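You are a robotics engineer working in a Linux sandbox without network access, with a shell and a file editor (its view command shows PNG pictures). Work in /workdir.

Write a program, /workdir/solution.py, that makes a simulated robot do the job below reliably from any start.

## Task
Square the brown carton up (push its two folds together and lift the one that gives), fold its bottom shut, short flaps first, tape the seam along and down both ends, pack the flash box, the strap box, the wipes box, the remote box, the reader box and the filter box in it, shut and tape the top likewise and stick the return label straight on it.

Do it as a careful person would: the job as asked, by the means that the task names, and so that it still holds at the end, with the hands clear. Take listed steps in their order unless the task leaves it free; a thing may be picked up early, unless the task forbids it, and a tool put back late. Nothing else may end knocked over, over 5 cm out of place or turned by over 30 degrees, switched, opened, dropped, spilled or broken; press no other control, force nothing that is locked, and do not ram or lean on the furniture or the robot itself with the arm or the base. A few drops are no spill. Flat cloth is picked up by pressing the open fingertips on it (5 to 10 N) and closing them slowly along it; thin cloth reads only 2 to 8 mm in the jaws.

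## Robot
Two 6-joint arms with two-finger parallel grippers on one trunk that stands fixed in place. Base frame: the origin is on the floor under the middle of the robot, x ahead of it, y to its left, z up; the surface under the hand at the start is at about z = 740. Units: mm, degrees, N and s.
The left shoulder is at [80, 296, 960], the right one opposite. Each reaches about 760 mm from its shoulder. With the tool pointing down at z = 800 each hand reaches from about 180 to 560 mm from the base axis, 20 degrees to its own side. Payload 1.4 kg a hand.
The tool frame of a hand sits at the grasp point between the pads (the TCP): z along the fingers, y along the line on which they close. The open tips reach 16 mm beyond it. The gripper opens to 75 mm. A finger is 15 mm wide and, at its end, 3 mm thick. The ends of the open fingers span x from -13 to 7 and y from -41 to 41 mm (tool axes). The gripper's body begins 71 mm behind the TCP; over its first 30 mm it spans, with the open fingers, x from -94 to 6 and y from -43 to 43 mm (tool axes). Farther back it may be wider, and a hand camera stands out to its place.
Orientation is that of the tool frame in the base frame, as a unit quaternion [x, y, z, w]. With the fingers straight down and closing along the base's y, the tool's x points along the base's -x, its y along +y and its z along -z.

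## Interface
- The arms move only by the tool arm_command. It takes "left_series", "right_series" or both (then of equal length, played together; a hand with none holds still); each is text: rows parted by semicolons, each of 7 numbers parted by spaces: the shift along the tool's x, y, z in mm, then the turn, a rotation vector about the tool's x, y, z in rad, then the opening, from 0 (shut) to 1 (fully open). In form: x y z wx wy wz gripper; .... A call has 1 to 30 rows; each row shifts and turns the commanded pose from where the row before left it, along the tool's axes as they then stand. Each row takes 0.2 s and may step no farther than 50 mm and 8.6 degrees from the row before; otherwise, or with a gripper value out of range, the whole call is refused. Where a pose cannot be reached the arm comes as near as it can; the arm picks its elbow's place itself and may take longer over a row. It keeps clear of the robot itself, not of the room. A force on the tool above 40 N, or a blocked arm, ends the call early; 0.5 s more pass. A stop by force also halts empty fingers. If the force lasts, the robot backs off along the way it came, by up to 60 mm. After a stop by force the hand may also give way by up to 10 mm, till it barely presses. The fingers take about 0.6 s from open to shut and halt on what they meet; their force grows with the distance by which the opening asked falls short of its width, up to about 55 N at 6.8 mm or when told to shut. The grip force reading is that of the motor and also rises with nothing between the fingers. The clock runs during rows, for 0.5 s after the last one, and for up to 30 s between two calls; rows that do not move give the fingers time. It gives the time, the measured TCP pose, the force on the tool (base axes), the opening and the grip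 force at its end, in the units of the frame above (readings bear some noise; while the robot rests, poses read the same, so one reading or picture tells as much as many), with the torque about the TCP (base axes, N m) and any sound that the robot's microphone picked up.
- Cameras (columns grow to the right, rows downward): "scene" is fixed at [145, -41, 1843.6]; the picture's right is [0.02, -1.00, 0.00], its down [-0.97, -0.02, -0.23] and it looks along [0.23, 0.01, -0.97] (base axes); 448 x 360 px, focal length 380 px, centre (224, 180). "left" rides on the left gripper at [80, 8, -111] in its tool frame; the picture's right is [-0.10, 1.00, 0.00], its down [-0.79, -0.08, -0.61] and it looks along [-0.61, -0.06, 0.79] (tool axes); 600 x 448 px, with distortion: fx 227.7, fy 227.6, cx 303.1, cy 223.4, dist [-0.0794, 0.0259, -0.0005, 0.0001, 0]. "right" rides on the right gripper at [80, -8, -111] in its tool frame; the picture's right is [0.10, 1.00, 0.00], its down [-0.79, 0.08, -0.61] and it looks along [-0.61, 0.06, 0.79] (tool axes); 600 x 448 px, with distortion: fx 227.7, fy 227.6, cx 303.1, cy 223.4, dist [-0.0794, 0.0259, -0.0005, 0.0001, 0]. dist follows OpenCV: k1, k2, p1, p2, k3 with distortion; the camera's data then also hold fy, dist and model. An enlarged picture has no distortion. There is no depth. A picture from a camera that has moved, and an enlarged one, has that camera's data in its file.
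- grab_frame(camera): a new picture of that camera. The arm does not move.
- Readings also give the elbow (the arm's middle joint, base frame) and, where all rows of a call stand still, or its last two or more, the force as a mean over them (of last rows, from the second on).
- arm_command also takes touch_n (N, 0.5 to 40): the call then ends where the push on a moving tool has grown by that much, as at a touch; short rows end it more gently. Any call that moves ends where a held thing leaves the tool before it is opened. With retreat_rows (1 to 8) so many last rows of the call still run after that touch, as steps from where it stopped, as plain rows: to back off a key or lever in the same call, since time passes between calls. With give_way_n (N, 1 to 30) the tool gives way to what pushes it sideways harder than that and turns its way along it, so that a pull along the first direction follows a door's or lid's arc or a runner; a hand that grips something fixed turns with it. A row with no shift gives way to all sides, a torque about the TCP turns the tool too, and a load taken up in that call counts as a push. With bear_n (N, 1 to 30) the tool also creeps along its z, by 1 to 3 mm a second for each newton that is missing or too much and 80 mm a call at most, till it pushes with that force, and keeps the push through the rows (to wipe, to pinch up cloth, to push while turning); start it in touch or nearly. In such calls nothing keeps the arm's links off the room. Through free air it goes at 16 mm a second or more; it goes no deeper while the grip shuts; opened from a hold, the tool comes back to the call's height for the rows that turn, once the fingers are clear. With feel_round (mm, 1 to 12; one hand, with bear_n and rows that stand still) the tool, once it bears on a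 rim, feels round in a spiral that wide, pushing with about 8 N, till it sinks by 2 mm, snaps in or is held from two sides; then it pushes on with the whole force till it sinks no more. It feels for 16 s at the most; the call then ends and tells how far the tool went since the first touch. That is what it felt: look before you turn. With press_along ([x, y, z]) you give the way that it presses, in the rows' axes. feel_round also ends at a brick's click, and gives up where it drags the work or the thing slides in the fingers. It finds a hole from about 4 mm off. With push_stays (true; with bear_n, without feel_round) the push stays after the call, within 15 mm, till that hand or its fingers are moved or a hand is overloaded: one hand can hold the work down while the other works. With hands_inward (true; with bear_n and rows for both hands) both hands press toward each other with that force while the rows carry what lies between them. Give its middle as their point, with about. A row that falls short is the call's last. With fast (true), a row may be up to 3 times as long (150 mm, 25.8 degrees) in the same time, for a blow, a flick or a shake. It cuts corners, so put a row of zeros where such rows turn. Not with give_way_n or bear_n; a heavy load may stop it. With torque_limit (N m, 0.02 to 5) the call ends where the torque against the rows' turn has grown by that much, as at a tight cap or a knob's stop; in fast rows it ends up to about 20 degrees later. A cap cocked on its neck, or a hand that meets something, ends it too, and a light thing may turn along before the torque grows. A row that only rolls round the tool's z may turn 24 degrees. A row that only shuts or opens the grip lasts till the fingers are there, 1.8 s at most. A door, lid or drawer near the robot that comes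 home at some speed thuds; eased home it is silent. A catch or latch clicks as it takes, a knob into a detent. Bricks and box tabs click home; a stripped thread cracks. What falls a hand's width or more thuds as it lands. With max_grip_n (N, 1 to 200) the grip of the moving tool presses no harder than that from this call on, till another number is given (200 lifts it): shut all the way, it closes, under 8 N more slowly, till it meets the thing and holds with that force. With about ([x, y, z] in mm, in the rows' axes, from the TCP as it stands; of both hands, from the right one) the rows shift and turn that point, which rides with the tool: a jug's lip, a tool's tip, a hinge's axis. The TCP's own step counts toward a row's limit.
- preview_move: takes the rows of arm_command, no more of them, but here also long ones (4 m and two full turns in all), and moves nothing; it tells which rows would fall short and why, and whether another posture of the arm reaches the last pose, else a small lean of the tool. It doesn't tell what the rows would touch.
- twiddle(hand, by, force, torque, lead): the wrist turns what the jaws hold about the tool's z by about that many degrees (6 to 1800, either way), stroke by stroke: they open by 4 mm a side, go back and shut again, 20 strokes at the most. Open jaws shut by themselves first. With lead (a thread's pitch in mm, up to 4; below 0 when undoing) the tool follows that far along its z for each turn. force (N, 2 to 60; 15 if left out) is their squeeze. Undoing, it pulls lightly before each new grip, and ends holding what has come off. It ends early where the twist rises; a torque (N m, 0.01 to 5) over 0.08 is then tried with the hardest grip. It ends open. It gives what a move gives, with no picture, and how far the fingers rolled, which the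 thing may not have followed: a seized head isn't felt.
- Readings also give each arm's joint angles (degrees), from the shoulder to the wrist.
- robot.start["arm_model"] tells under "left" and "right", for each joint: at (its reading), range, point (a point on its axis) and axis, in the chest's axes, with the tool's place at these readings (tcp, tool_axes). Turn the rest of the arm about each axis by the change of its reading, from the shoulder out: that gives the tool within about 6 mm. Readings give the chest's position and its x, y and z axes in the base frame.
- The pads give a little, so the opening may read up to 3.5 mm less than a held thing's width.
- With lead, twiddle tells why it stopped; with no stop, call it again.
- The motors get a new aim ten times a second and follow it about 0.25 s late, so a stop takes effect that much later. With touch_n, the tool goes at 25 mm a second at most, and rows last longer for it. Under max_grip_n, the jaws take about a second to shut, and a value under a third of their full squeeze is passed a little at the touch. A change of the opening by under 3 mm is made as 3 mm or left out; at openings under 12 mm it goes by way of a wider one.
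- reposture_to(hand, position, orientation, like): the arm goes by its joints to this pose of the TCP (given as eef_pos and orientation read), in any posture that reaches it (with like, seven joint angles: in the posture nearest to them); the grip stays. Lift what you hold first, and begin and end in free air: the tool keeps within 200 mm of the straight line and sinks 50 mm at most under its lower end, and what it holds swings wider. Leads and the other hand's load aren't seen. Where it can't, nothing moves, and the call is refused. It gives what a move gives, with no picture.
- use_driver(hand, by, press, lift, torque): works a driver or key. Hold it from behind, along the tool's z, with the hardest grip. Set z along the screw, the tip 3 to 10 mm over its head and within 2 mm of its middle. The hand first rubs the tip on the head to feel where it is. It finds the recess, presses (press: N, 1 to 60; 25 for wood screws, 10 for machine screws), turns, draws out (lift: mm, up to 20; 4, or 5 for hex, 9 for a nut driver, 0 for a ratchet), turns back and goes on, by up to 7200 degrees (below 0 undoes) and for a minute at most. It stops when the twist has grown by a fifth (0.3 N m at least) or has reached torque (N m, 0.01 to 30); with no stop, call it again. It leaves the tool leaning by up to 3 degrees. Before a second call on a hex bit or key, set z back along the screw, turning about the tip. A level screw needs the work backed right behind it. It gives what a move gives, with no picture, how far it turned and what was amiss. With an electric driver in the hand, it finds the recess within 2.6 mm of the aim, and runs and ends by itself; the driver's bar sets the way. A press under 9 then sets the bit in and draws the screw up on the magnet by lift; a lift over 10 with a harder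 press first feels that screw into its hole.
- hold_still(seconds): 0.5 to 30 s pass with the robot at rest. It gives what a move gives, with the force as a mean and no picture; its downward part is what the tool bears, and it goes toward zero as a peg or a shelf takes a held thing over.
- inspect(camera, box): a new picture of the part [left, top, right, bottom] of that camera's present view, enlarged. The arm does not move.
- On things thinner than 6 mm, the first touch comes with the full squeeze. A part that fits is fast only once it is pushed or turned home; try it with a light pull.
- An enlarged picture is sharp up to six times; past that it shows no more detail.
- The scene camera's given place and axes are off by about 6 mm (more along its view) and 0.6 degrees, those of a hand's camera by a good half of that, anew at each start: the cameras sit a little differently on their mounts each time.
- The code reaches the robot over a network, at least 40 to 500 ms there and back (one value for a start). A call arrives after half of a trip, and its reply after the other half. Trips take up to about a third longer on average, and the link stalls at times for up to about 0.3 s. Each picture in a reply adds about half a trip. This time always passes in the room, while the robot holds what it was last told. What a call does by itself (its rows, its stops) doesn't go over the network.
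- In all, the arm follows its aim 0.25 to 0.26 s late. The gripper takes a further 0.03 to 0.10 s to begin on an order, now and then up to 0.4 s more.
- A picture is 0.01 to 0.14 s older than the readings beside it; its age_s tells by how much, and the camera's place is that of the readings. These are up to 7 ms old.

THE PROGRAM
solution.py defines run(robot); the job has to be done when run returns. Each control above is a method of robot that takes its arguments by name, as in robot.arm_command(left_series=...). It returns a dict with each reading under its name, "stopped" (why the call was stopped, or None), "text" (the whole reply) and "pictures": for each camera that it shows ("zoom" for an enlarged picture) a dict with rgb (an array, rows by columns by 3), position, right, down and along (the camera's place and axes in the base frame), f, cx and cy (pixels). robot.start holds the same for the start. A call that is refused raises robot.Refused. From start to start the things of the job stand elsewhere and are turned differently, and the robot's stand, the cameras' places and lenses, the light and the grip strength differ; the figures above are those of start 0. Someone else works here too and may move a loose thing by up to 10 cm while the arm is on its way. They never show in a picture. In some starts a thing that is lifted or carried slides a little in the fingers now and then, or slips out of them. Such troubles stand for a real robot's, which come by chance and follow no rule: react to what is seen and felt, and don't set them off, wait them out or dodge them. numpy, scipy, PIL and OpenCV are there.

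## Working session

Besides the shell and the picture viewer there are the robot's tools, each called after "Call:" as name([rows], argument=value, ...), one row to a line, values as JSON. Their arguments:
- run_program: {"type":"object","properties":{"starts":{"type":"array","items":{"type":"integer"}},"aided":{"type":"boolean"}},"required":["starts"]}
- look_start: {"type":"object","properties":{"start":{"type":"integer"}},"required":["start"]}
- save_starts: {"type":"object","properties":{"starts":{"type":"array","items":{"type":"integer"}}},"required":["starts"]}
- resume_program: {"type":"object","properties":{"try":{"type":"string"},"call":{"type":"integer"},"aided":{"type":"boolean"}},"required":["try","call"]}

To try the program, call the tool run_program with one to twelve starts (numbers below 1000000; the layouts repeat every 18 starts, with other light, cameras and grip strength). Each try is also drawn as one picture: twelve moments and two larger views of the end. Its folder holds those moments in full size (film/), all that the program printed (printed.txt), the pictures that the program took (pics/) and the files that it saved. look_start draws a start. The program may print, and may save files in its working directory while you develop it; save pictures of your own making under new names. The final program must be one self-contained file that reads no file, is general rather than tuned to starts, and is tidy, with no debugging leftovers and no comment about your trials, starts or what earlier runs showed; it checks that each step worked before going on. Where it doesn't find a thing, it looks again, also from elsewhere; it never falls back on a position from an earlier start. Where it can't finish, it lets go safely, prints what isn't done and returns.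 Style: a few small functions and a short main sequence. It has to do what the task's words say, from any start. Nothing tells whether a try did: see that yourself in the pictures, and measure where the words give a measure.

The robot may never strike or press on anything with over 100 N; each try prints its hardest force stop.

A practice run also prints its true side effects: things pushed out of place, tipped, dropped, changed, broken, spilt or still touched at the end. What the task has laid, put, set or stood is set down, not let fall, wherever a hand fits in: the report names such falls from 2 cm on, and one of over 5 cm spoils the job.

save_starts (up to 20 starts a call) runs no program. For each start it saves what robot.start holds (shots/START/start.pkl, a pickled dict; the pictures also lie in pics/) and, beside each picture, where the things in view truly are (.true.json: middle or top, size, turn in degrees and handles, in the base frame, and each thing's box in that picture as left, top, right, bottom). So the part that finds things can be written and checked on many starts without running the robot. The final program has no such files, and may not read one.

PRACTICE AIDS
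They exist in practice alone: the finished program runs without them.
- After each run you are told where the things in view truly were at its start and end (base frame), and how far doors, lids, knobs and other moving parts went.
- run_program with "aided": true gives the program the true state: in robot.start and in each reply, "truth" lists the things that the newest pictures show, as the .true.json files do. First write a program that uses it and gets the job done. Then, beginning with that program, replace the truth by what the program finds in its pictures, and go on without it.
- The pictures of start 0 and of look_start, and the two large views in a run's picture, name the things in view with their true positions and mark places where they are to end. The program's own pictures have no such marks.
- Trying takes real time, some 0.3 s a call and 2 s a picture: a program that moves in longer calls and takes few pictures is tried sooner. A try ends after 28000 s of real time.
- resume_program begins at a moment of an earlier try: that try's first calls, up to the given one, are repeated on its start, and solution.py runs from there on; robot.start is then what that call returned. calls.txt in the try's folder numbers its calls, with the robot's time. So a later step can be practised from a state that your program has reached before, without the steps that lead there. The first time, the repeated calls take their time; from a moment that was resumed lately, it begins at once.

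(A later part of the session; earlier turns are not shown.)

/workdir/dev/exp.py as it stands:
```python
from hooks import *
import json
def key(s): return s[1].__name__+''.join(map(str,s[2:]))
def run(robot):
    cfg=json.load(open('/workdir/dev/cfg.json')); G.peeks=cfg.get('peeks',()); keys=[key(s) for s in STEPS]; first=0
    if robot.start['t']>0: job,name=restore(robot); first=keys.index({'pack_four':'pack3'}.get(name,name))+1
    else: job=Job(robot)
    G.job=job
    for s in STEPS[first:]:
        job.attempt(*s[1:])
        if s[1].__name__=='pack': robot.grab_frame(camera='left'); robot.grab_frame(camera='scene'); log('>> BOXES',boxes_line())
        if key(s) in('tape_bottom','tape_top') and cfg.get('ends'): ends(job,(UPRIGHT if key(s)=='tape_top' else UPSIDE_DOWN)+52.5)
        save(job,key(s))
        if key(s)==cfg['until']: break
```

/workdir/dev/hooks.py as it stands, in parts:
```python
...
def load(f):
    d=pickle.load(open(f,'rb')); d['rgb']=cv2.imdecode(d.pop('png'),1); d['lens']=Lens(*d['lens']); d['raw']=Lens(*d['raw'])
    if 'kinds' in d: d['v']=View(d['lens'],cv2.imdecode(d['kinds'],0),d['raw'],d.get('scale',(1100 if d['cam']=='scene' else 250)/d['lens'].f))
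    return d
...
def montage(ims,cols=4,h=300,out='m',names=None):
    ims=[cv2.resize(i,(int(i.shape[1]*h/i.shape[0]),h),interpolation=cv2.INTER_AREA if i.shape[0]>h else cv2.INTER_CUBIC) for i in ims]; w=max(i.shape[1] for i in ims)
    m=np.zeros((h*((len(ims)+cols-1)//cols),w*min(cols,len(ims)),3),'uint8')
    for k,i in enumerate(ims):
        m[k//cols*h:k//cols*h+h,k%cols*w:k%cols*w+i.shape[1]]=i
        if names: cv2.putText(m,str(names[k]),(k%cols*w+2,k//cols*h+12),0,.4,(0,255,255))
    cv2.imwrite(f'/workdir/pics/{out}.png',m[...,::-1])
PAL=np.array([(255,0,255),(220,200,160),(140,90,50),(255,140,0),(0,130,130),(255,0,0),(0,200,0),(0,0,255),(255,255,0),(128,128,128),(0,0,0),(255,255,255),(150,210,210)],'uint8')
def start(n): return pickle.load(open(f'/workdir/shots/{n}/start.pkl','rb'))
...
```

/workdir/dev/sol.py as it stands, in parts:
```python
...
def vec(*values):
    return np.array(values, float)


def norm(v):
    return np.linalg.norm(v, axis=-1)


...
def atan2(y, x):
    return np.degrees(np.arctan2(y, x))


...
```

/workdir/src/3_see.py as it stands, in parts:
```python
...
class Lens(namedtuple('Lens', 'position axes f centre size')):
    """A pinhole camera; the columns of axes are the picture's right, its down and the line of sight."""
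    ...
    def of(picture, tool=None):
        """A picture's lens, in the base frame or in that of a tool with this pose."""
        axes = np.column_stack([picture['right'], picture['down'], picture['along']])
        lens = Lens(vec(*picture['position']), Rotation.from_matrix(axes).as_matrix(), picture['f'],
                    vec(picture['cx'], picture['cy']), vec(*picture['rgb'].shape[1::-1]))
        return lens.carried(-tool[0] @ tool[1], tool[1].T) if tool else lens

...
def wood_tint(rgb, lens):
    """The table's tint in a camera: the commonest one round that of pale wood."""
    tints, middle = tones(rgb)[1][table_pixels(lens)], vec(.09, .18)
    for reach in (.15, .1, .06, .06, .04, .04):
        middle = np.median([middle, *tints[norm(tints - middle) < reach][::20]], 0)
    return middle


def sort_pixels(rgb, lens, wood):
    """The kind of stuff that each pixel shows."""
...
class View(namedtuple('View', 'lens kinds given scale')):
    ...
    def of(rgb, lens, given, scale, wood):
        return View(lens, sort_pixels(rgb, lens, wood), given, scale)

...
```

View /workdir/runs/134_start110/film.png

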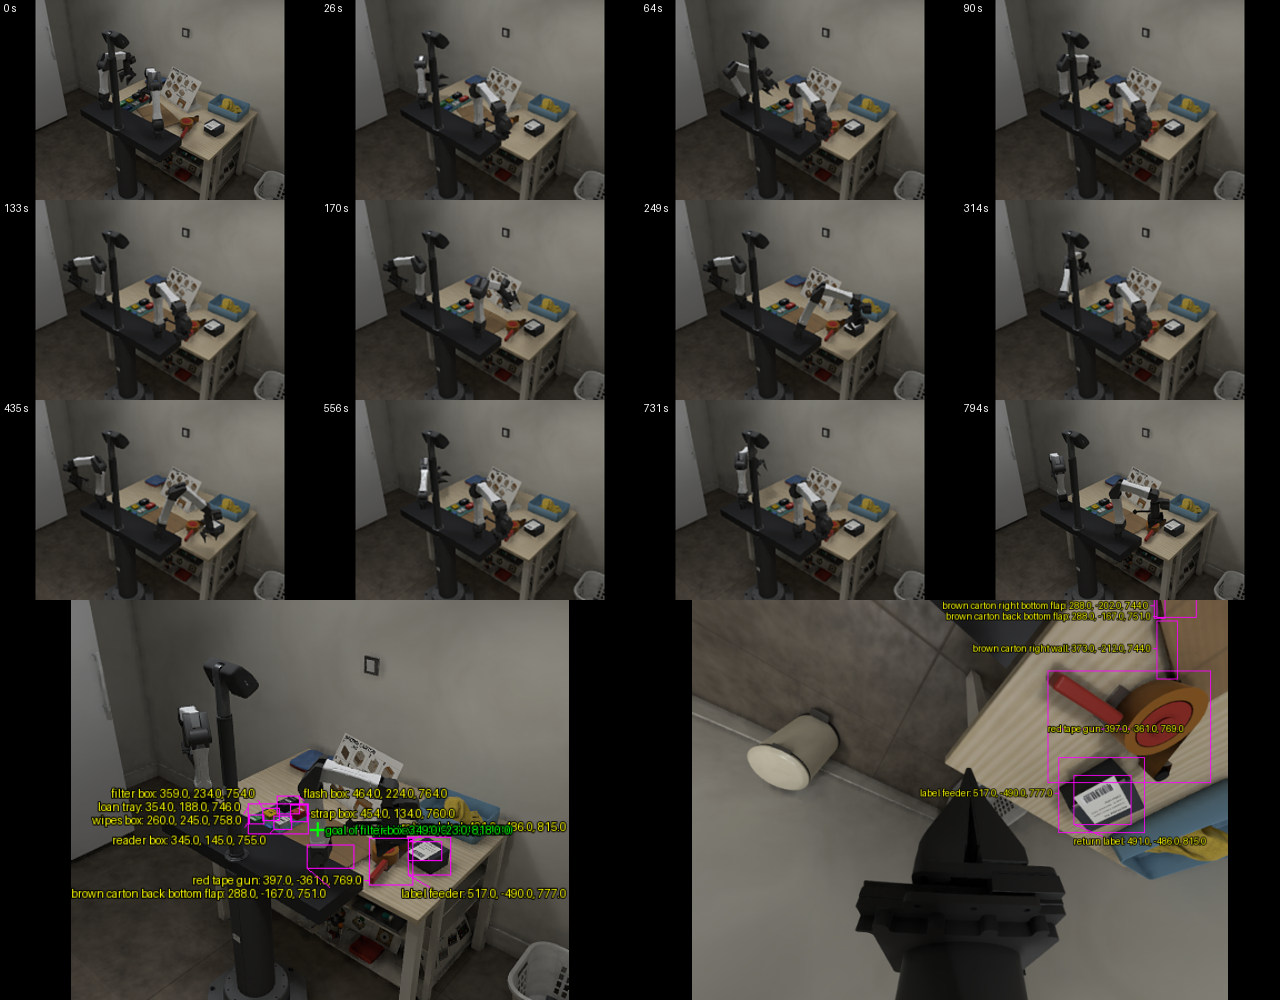

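```bash
cd /workdir; ls runs/134_start110/pics | head -20; ls runs/134_start110/pics | wc -l; cat dev/hooks.py | head -150; cat src/9_job.py | sed -n 1,60p
```

```text
000_left.json
000_left.png
000_right.json
000_right.png
000_scene.json
000_scene.png
008_zoom.json
008_zoom.png
012_zoom.json
012_zoom.png
013_zoom.json
013_zoom.png
017_zoom.json
017_zoom.png
018_zoom.json
018_zoom.png
022_zoom.json
022_zoom.png
023_zoom.json
023_zoom.png
344
"""development aids: logs, saved pictures, truth"""
import pickle,sys,glob,os,time,traceback,numpy as np,cv2
import sol
from sol import *
np.set_printoptions(precision=1,suppress=True,linewidth=250)
class G: n=0; t=0; truth={}; f=None; rig=None; cpu=0; t0=time.time(); peeks=()
def log(*a):
    if G.f is None: G.f=open('log.txt','w')
    print(' '.join(str(x) for x in a).replace('[ ','[').replace('  ',' ').replace('  ',' '),file=G.f,flush=True)
class Spy:
    def __init__(s,robot): s.robot=robot; s.start=robot.start; s.Refused=robot.Refused; s.note(robot.start)
    def note(s,r):
        G.t=r.get('t',G.t); G.last=r
        for t in r.get('truth',[]): G.truth[t['name']]=dict(t,n=G.n)
    def __getattr__(s,name):
        def f(**k):
            G.n+=1
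            try: r=getattr(s.robot,name)(**k)
            except s.Refused as e: log('FAIL refused',name,where(),str(e)[:200]); raise
            s.note(r); return r
        return f
def where():
    return '/'.join([f.name for f in traceback.extract_stack() if f.filename.endswith(('sol.py','exp.py')) and f.name not in('run','play','move','go','picture','view','note','looks','<listcomp>','attempt','<lambda>','do')][-3:])
def state(rig,arms,extra=''):
    r=G.last; more={k:v for k,v in r.items() if not k.startswith(('left','right','chest','stop')) and k not in('t','text','pictures','truth')}
    more.update({k:v for k,v in r.items() if 'out of reach' in k})
    for a in arms:
        at=a.aim.at if a.aim.at.any() else TIP; p=a.point(at)
        log(f'#{G.n} t={G.t} {where()} {a.hand[0]} p{p} e{p-a.aim.tcp-a.aim.R@at} F{a.force} w{a.width} q{a.q.round().astype(int)}',(r.get('stopped') or '')[:70],more or '',extra); more=''
_play=Rig.play
def play(s,rows,options):
    for a in rows:
        q=a.solve([w for w,_ in rows[a]])-a.offsets; m=slack(q).min(-1)
        if m.min()<0: log('LIMIT',where(),a.hand,round(m.min()),q[m.argmin()])
    r=_play(s,rows,options); state(s,rows); return r
Rig.play=play
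_pic=Rig.picture
def picture(s,points,camera):
    r=_pic(s,points,camera); G.rgb=r[0]
    if 'finger_shots' in where(): dump(s,View(r[1],np.zeros(r[0].shape[:2],'uint8'),*r[2:]),camera)
    return r
Rig.picture=picture
def dump(s,v,camera):
    pickle.dump(dict(png=cv2.imencode('.png',G.rgb)[1],kinds=cv2.imencode('.png',v.kinds)[1],lens=tuple(v.lens),raw=tuple(v.given),scale=v.scale,cam=camera,where=where(),truth=dict(G.truth),n=G.n,wood=s.wood.get(camera),
        arms={h:dict(q=a.q,joints=a.joints(),width=a.width,reading=a.reading,held=a.load.balls,force=a.force) for h,a in s.arms.items()}),open(f'p{G.n:04d}_{camera}.pkl','wb'))
_view=Rig.view
def view_(s,points,camera='scene'):
    v=_view(s,points,camera); dump(s,v,camera); return v
Rig.view=view_
def load(f):
    d=pickle.load(open(f,'rb')); d['rgb']=cv2.imdecode(d.pop('png'),1); d['lens']=Lens(*d['lens']); d['raw']=Lens(*d['raw'])
    if 'kinds' in d: d['v']=View(d['lens'],cv2.imdecode(d['kinds'],0),d['raw'],d.get('scale',(1100 if d['cam']=='scene' else 250)/d['lens'].f))
    return d
TRUE={'tray':('loan tray',90),'carton':('brown carton',90),'tape gun':('red tape gun',0),'label feeder':('return label',90)}
def true_place(name):
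    k,off=TRUE.get(name,(name,90)); t=G.truth.get(k)
    return t and Place(*(t['handles'][0] if 'gun' in k else t['centre'])[:2],t['yaw']+off).moved(0,-75*(name=='carton'))
_note=Bench.note
def note(s,thing,place):
    t=true_place(thing.name); d=None if t is None else vec(place.x-t.x,place.y-t.y,wrap(place.yaw-t.yaw,180))
    log(f'@{G.n} {where()} {thing.name}',vec(*place),'' if d is None else f'off{d}'); return _note(s,thing,place)
Bench.note=note
_solve=Calibration.solve
def solve(s):
    t=time.process_time(); r=_solve(s); x=s.errors
    log('CAL %.2f'%r,len(s.sightings),len(s.misses(x)),x[:6],x[6:12],x[12:15],x[18:21],x[21:27],x[27:30],x[33:36],'cpu %.0f'%(time.process_time()-t)); return r
Calibration.solve=solve
def save(job,name):
    G.fails=0
    job.wait(); r=job.robot; job.robot=None
    pickle.dump(dict(job=job,n=G.n,truth=G.truth,name=name,key=keyof(G.last)),open(f's_{name}.pk','wb')); job.robot=r; log(f'=== {name} call {G.n} t={G.t} cpu {time.process_time():.0f} wall {time.time()-G.t0:.0f}')
def keyof(r): return vec(r['t'],*r['left_eef_pos'],*r['right_eef_pos'])
def restore(robot):
    best=None
    for f in sorted(glob.glob('/workdir/runs/*/s_*.pk'),reverse=True):
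        try: d=pickle.load(open(f,'rb'))
        except Exception: continue
        miss=norm(np.r_[d['job'].left.reading[0],d['job'].right.reading[0]]-keyof(robot.start)[1:])+(abs(d['key'][0]-robot.start['t']) if 'key' in d else .3)
        if best is None or miss<best[0]: best=miss,d,f
        if miss<.6: break
    miss,d,f=best; log('RESTORED',f,'miss %.1f'%miss); job=d['job']; job.robot=robot; G.n=d['n']; G.truth=d['truth']
    if 'key' not in d and d['name'] in('prepare','turn_gun'): job.note(FLAT,job.places['carton'].moved(0,-75))
    for a in job.arms.values():
        a.read(robot.start)
        if not hasattr(a,'held'): a.carry()
        if not hasattr(a,'unsure'): a.unsure=True
    job.heard=''
    return job,d['name']
def shots(run,start=None,cam='*'):
    fs=glob.glob(f'/workdir/runs/{run:03d}_start{"*" if start is None else start}/p[0-9]*_{cam}.pkl')
    return sorted((load(f) for f in fs),key=lambda d:d['n'])
def montage(ims,cols=4,h=300,out='m',names=None):
    ims=[cv2.resize(i,(int(i.shape[1]*h/i.shape[0]),h),interpolation=cv2.INTER_AREA if i.shape[0]>h else cv2.INTER_CUBIC) for i in ims]; w=max(i.shape[1] for i in ims)
    m=np.zeros((h*((len(ims)+cols-1)//cols),w*min(cols,len(ims)),3),'uint8')
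    for k,i in enumerate(ims):
        m[k//cols*h:k//cols*h+h,k%cols*w:k%cols*w+i.shape[1]]=i
        if names: cv2.putText(m,str(names[k]),(k%cols*w+2,k//cols*h+12),0,.4,(0,255,255))
    cv2.imwrite(f'/workdir/pics/{out}.png',m[...,::-1])
PAL=np.array([(255,0,255),(220,200,160),(140,90,50),(255,140,0),(0,130,130),(255,0,0),(0,200,0),(0,0,255),(255,255,0),(128,128,128),(0,0,0),(255,255,255),(150,210,210)],'uint8')
def start(n): return pickle.load(open(f'/workdir/shots/{n}/start.pkl','rb'))
def draw(rgb,lens,shape,k=2):
    im=cv2.resize(rgb,None,fx=k,fy=k,interpolation=cv2.INTER_CUBIC)
    for p,_ in shape: cv2.polylines(im,[cv2.convexHull((lens.project(p)*16*k-8).astype(np.int32))],True,(0,255,255),1,cv2.LINE_AA,4)
    return im
def truth_line():
    T={k:v for k,v in G.truth.items() if v['n']>G.n-4}
    s=' '.join(''.join(w[0] for w in k.split()[2:])+'=%.0f'%v['now'] for k,v in sorted(T.items()) if 'now' in v and abs(v['now'])>2.5 and not k.endswith(('back wall','right wall')))
    c=T.get('brown carton'); i=T.get('brown carton inside')
    return s+(f" in{vec(*i['top'])} {i['yaw']}" if i else f" front{vec(*c['centre'])} {c['yaw']}" if c else '')
def note2(s,thing,place):
    if thing.name!='carton' or thing is FLAT: return note(s,thing,place)
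    log(f'@{G.n} {where()} carton',vec(*place),truth_line() if 'find' in where() else ''); return _note(s,thing,place)
Bench.note=note2
_spot=Bench.spot
def spot(s,forms,views,starts,*a):
    r=_spot(s,forms,views,starts,*a)
    if starts and not r:
        p=search(views,forms[0].shape,starts); sh=placed(forms[0].shape,*p); log(f'?{G.n} {where()} {forms[0].name} rejected',vec(*p),['%.2f/%.2f'%(v.seen(sh),v.match(sh)) for v in views])
    return r
Bench.spot=spot

def peek(job,tag=''):
    job.robot.grab_frame(camera='scene'); log('>>',tag,truth_line())
def resumed(run,st,name):
    f=f'/workdir/runs/{run:03d}_start{st}/s_{name}.pk'; open('/workdir/dev/from','w').write(f); print(f'{run:03d}_start{st}',pickle.load(open(f,'rb'))['n'])

_do=Planner.do
def do(s,*phases):
    for p in phases:
        _do(s,p)
        if any(k in [f.name for f in traceback.extract_stack()] for k in G.peeks) and not any(k in where() for k in('steer','approach')): peek(s)
Planner.do=do

def boxes_line():
    i=G.truth['brown carton inside']; P=Place(*i['top'][:2],i['yaw']).facing(G.job.places['carton'].yaw)
    return ' '.join(f"{b.name[:3]}{P.local(vec(*t['centre'])).round()}{wrap(t['yaw']+90-P.yaw,180):.0f}/{t.get('tilt')}" for b in BOXES for t in [G.truth.get(b.name)] if t and t['n']>G.n-3 and norm(P.local(vec(*t['centre']))[:2])<170)

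_recover=Planner.recover
def recover(s):
    peek(s); return _recover(s)
class Enough(Exception): pass
def failed(s,why):
    G.fails=getattr(G,'fails',0)+1
    if G.fails>3: raise Enough(why)
    Exception.__init__(s,why); log('FAIL',' < '.join(f'{f.name}:{f.lineno}' for f in traceback.extract_stack()[::-1] if f.filename.endswith('sol.py')),why)
Failed.__init__=failed
Planner.recover=recover
_check=Planner.check_grasp
def check(s,hand,*near):
    a=s.arms[hand]; g=a.grasp; _check(s,hand,*near); t=G.truth.get({"label":"return label"}.get(a.held.name) or TRUE.get(a.held.name,(a.held.name,))[0]); p,R=a.grasp.pose(*a.pose()); p0,R0=g.pose(*a.pose())


# ---------------------------------------------------------------- the job

TO_FOLD, SEALED = carton(UPRIGHT, OPEN, SHUT), carton(UPRIGHT, SHUT, SHUT)
SHEARS = 0, 20, 28, 36, 48, 60, 72, 90
BOTTOM_FOLDS, TOP_FOLDS = {1: 138, -1: 138}, {1: 100, -1: 145}  # how deep the left and the right short flap can go


class Job(Planner):
    """The steps of the job. Each looks first at how things stand, so it can be begun anew."""

    def __init__(self, robot):
        super().__init__(robot)
        self.home, self.again = None, False

    def middle(self, x, yaw):
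        """A place for the carton between the tray and the tape gun, at least x ahead."""
        gun = self.home or self.places[GUN.name]
        return Place(max(x, self.places['table'].x + 90), (self.places['tray'].y + gun.y) / 4, yaw)

    def flat_place(self):
        return Place(max(410, self.places['table'].x + 130), min(self.places['tray'].y - 352, 90), 0)

    def expect(self, wanted, *others, why):
        self.find(wanted, *others)
        if self.forms[wanted.name] is not wanted and self.examine(wanted, *others) is not wanted:
            raise Failed(why)

    def form(self, usual, *others):
        """Looks at a thing before a step: it has its usual form at the first go, and any of these later on."""
        if self.again:
            return self.examine(usual, *others)
        self.find(usual)
        return usual

    def prepare(self):
        self.calibrate()
        self.survey()
        for thing in TRAY, GUN, FEEDER, FLAT:
            self.find(thing)
        for box in BOXES:
            self.places[box.name] = self.places['tray']
            self.find(box)

    def take_gun_from_front(self):
        self.take(RIGHT, [GUN], lambda place, ahead=10: picking(RIGHT, GUN, from_front(ahead), place))
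        self.home = self.home or self.places[GUN.name]

    def turn_gun(self):
        """Lays the gun down so that it can be gripped from behind."""
        self.take_gun_from_front()
        place = self.places[GUN.name]
        self.blocks['work'] = [Block(self.middle(400, 0), (-150, -170, 0), (150, 170, 790)),
                               Block(self.flat_place(), (-100, -272, 0), (50, 0, 790))]
        guesses = [Place(place.x + x, place.y + y, yaw).moved(-90)
                   for x in (-50, 0, 60, 130, 220) for y in (-140, -70, 0) for yaw in (-100, -80, 70, 90)]
        grasp, load, self.right.load = self.right.grasp, self.right.load, Load()
        park = self.station(GUN, guesses, lambda park: picking(RIGHT, GUN, FROM_BEHIND, park),
                            lambda park: picking(RIGHT, GUN, grasp, park))
```

Call:
save_starts(starts=[110,100,101,102,103,104,105,106,107,108,109,111,200,201,202,203,204,205,206,207])

```text
shots/110: start.pkl, pics/000_scene.true.json, pics/000_right.true.json, pics/000_left.true.json
shots/100: start.pkl, pics/000_scene.true.json, pics/000_right.true.json, pics/000_left.true.json
shots/101: start.pkl, pics/000_scene.true.json, pics/000_right.true.json, pics/000_left.true.json
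shots/102: start.pkl, pics/000_scene.true.json, pics/000_right.true.json, pics/000_left.true.json
shots/103: start.pkl, pics/000_scene.true.json, pics/000_right.true.json, pics/000_left.true.json
shots/104: start.pkl, pics/000_scene.true.json, pics/000_right.true.json, pics/000_left.true.json
shots/105: start.pkl, pics/000_scene.true.json, pics/000_right.true.json, pics/000_left.true.json
shots/106: start.pkl, pics/000_scene.true.json, pics/000_right.true.json, pics/000_left.true.json
shots/107: start.pkl, pics/000_scene.true.json, pics/000_right.true.json, pics/000_left.true.json
shots/108: start.pkl, pics/000_scene.true.json, pics/000_right.true.json, pics/000_left.true.json
shots/109: start.pkl, pics/000_scene.true.json, pics/000_right.true.json, pics/000_left.true.json
shots/111: start.pkl, pics/000_scene.true.json, pics/000_right.true.json, pics/000_left.true.json
shots/200: start.pkl, pics/000_scene.true.json, pics/000_right.true.json, pics/000_left.true.json
shots/201: start.pkl, pics/000_scene.true.json, pics/000_right.true.json, pics/000_left.true.json
shots/202: start.pkl, pics/000_scene.true.json, pics/000_right.true.json, pics/000_left.true.json
shots/203: start.pkl, pics/000_scene.true.json, pics/000_right.true.json, pics/000_left.true.json
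shots/204: start.pkl, pics/000_scene.true.json, pics/000_right.true.json, pics/000_left.true.json
shots/205: start.pkl, pics/000_scene.true.json, pics/000_right.true.json, pics/000_left.true.json
shots/206: start.pkl, pics/000_scene.true.json, pics/000_right.true.json, pics/000_left.true.json
shots/207: start.pkl, pics/000_scene.true.json, pics/000_right.true.json, pics/000_left.true.json
```

```bash
cd /workdir; cat > /tmp/a.py <<'E'
from hooks import *
import json
st=start(110); pic=st['pictures']['scene']; L=Lens.of(pic); w=wood_tint(pic['rgb'],L); print(w*100)
d='/workdir/runs/134_start110/pics/'
j=json.load(open(d+'008_zoom.json')); rgb=cv2.imread(d+'008_zoom.png')[...,::-1].copy(); j['rgb']=rgb; L2=Lens.of(j)
print(wood_tint(rgb,L2)*100)
montage([pic['rgb'],PAL[sort_pixels(pic['rgb'],L,w)],rgb,PAL[sort_pixels(rgb,L2,w)]],2,450)
E
cd dev; PYTHONPATH=.:$PYTHONPATH python3 /tmp/a.py; ls ../shots | tr '\n' ' '
```

```text
[ 7.4 16.2]
[ 7.3 15.9]
0 1 10 100 101 102 103 104 105 106 107 108 109 11 110 111 12 13 14 15 16 17 18 19 2 20 200 201 202 203 204 205 206 207 21 22 23 24 25 26 27 28 29 3 30 31 32 33 34 35 36 37 38 39 4 40 41 42 43 44 45 46 47 48 49 5 50 51 52 53 54 55 6 7 8 9 
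```

View /workdir/pics/m.png

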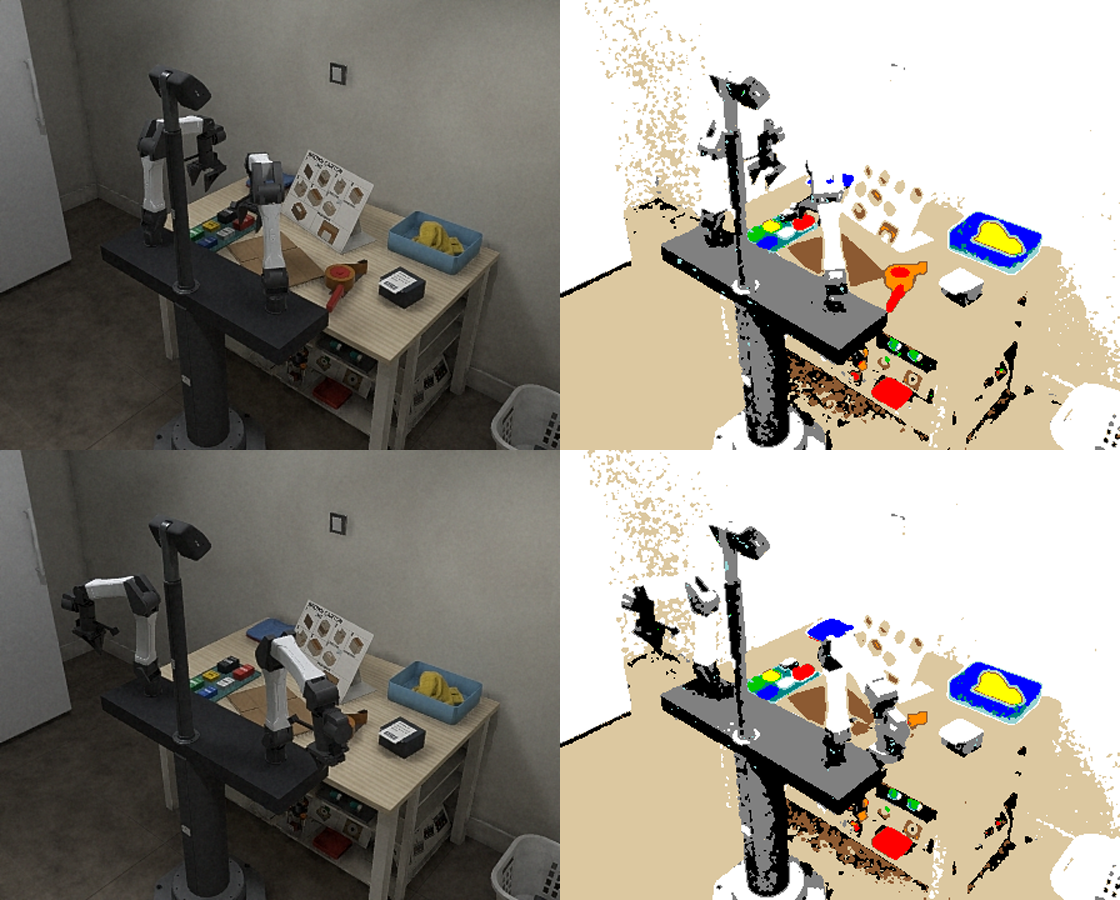

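```bash
cd /workdir; cat > /tmp/a.py <<'E'
from hooks import *
ns=sorted(int(n) for n in os.listdir('/workdir/shots'))
for l in range(18):
    print(l,end=': ')
    for n in ns:
        if n%18==l:
            p=start(n)['pictures']['scene']; print(n,np.round(p['position']).astype(int),int(p['f']),end=' | ')
    print()
E
cd dev; PYTHONPATH=.:$PYTHONPATH python3 /tmp/a.py
```

```text
0: 0 [ 145  -41 1844] 380 | 18 [ 182  170 1813] 447 | 36 [ 150  137 1886] 454 | 54 [ 195 -112 1856] 383 | 108 [ 190  -30 1852] 397 | 
1: 1 [ -76 -258 2187] 454 | 19 [  -9 -165 1852] 388 | 37 [ 144   58 1904] 364 | 55 [  38  -91 1876] 415 | 109 [ 136  137 1894] 365 | 
2: 2 [ 153 1012 1745] 494 | 20 [ 112  317 2206] 414 | 38 [  44   87 1868] 416 | 110 [-1119 -1318  2068] 494 | 200 [ 179  129 1898] 352 | 
3: 3 [ 274   86 1815] 436 | 21 [ 275  157 1878] 401 | 39 [ 244  912 1426] 494 | 111 [ 262  123 1898] 423 | 201 [ 119  164 1764] 457 | 
4: 4 [ 271  276 1854] 294 | 22 [ 240   -7 1900] 373 | 40 [ 402  337 1852] 304 | 202 [ 285  313 1844] 300 | 
5: 5 [  43 -128 1866] 337 | 23 [  31 -122 1862] 421 | 41 [  85  387 2163] 428 | 203 [ -20  -70 1847] 395 | 
6: 6 [ 148  248 2164] 494 | 24 [ 201  -46 1871] 354 | 42 [ 246  635 1633] 475 | 204 [ 266   54 1936] 345 | 
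7: 7 [ 253  271 1836] 305 | 25 [ 156   26 2203] 494 | 43 [ 247  166 1855] 356 | 205 [ 253  458 1862] 375 | 
8: 8 [ 207  135 1835] 358 | 26 [ 258  109 1849] 345 | 44 [  49  566 1674] 429 | 206 [ 116   50 1896] 405 | 
9: 9 [ 344   93 1953] 400 | 27 [ 332  166 1944] 391 | 45 [ 368  308 1858] 283 | 207 [ 340  292 1907] 309 | 
10: 10 [ 170  269 1886] 347 | 28 [ 348  789 1649] 397 | 46 [ 152 -137 1877] 422 | 100 [ 190  491 2204] 405 | 
11: 11 [ 214  368 1890] 480 | 29 [ 197  410 1876] 494 | 47 [ 288   34 1903] 341 | 101 [ 263  343 1911] 367 | 
12: 12 [ 282  167 1909] 333 | 30 [  91 1273 2023] 494 | 48 [ 179  329 2198] 421 | 102 [ 197  402 2205] 494 | 
13: 13 [  63  199 2211] 494 | 31 [ 162 -105 1894] 391 | 49 [ 162  309 1832] 292 | 103 [ -26  -29 1837] 344 | 
14: 14 [ 265 -382 1791] 335 | 32 [ 131   60 1892] 431 | 50 [ 219 -217 1897] 365 | 104 [ 132  629 1700] 332 | 
15: 15 [ -14   36 1792] 375 | 33 [ 152  180 1824] 291 | 51 [  99   54 1830] 351 | 105 [ -19  -89 1789] 387 | 
16: 16 [  65 -978 1798] 494 | 34 [ 240 -247 1886] 410 | 52 [ 152  204 1871] 440 | 106 [ 249  -50 1865] 369 | 
17: 17 [  11 -188 2158] 470 | 35 [ 174   96 1851] 324 | 53 [  62  855 1263] 437 | 107 [   4  -66 1799] 366 | 
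```

Call:
save_starts(starts=[218,236,254,272,290,308,326,344,362,380,214,232,250,268,286,210,228,246,264,282])

```text
shots/218: start.pkl, pics/000_scene.true.json, pics/000_right.true.json, pics/000_left.true.json
shots/236: start.pkl, pics/000_scene.true.json, pics/000_right.true.json, pics/000_left.true.json
shots/254: start.pkl, pics/000_scene.true.json, pics/000_right.true.json, pics/000_left.true.json
shots/272: start.pkl, pics/000_scene.true.json, pics/000_right.true.json, pics/000_left.true.json
shots/290: start.pkl, pics/000_scene.true.json, pics/000_right.true.json, pics/000_left.true.json
shots/308: start.pkl, pics/000_scene.true.json, pics/000_right.true.json, pics/000_left.true.json
shots/326: start.pkl, pics/000_scene.true.json, pics/000_right.true.json, pics/000_left.true.json
shots/344: start.pkl, pics/000_scene.true.json, pics/000_right.true.json, pics/000_left.true.json
shots/362: start.pkl, pics/000_scene.true.json, pics/000_right.true.json, pics/000_left.true.json
shots/380: start.pkl, pics/000_scene.true.json, pics/000_right.true.json, pics/000_left.true.json
shots/214: start.pkl, pics/000_scene.true.json, pics/000_right.true.json, pics/000_left.true.json
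shots/232: start.pkl, pics/000_scene.true.json, pics/000_right.true.json, pics/000_left.true.json
shots/250: start.pkl, pics/000_scene.true.json, pics/000_right.true.json, pics/000_left.true.json
shots/268: start.pkl, pics/000_scene.true.json, pics/000_right.true.json, pics/000_left.true.json
shots/286: start.pkl, pics/000_scene.true.json, pics/000_right.true.json, pics/000_left.true.json
shots/210: start.pkl, pics/000_scene.true.json, pics/000_right.true.json, pics/000_left.true.json
shots/228: start.pkl, pics/000_scene.true.json, pics/000_right.true.json, pics/000_left.true.json
shots/246: start.pkl, pics/000_scene.true.json, pics/000_right.true.json, pics/000_left.true.json
shots/264: start.pkl, pics/000_scene.true.json, pics/000_right.true.json, pics/000_left.true.json
shots/282: start.pkl, pics/000_scene.true.json, pics/000_right.true.json, pics/000_left.true.json
```

Call:
save_starts(starts=[208,209,211,212,213,215,216,217,219,220,221,222,223,224,225,226,227,229,230,231])

```text
shots/208: start.pkl, pics/000_scene.true.json, pics/000_right.true.json, pics/000_left.true.json
shots/209: start.pkl, pics/000_scene.true.json, pics/000_right.true.json, pics/000_left.true.json
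shots/211: start.pkl, pics/000_scene.true.json, pics/000_right.true.json, pics/000_left.true.json
shots/212: start.pkl, pics/000_scene.true.json, pics/000_right.true.json, pics/000_left.true.json
shots/213: start.pkl, pics/000_scene.true.json, pics/000_right.true.json, pics/000_left.true.json
shots/215: start.pkl, pics/000_scene.true.json, pics/000_right.true.json, pics/000_left.true.json
shots/216: start.pkl, pics/000_scene.true.json, pics/000_right.true.json, pics/000_left.true.json
shots/217: start.pkl, pics/000_scene.true.json, pics/000_right.true.json, pics/000_left.true.json
shots/219: start.pkl, pics/000_scene.true.json, pics/000_right.true.json, pics/000_left.true.json
shots/220: start.pkl, pics/000_scene.true.json, pics/000_right.true.json, pics/000_left.true.json
shots/221: start.pkl, pics/000_scene.true.json, pics/000_right.true.json, pics/000_left.true.json
shots/222: start.pkl, pics/000_scene.true.json, pics/000_right.true.json, pics/000_left.true.json
shots/223: start.pkl, pics/000_scene.true.json, pics/000_right.true.json, pics/000_left.true.json
shots/224: start.pkl, pics/000_scene.true.json, pics/000_right.true.json, pics/000_left.true.json
shots/225: start.pkl, pics/000_scene.true.json, pics/000_right.true.json, pics/000_left.true.json
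shots/226: start.pkl, pics/000_scene.true.json, pics/000_right.true.json, pics/000_left.true.json
shots/227: start.pkl, pics/000_scene.true.json, pics/000_right.true.json, pics/000_left.true.json
shots/229: start.pkl, pics/000_scene.true.json, pics/000_right.true.json, pics/000_left.true.json
shots/230: start.pkl, pics/000_scene.true.json, pics/000_right.true.json, pics/000_left.true.json
shots/231: start.pkl, pics/000_scene.true.json, pics/000_right.true.json, pics/000_left.true.json
```

```bash
cd /workdir; cat > /tmp/a.py <<'E'
from hooks import *
ns=sorted(int(n) for n in os.listdir('/workdir/shots'))
for n in ns:
    p=start(n)['pictures']['scene']; e=vec(*p['position'])-(400,0,740); el=atan2(e[2],norm(e[:2]))
    if el<58: print(n,n%18,np.round(p['position']).astype(int),int(p['f']),'elev %.0f  mm/px %.1f'%(el,norm(e)/p['f']))
print(len(ns))
E
cd dev; PYTHONPATH=.:$PYTHONPATH python3 /tmp/a.py
```

```text
2 2 [ 153 1012 1745] 494 elev 44  mm/px 2.9
16 16 [  65 -978 1798] 494 elev 46  mm/px 3.0
28 10 [ 348  789 1649] 397 elev 49  mm/px 3.0
30 12 [  91 1273 2023] 494 elev 44  mm/px 3.7
39 3 [ 244  912 1426] 494 elev 37  mm/px 2.3
42 6 [ 246  635 1633] 475 elev 54  mm/px 2.3
44 8 [  49  566 1674] 429 elev 55  mm/px 2.7
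53 17 [  62  855 1263] 437 elev 30  mm/px 2.4
104 14 [ 132  629 1700] 332 elev 55  mm/px 3.5
110 2 [-1119 -1318  2068] 494 elev 33  mm/px 4.9
210 12 [ -76  986 1630] 494 elev 39  mm/px 2.9
116
```

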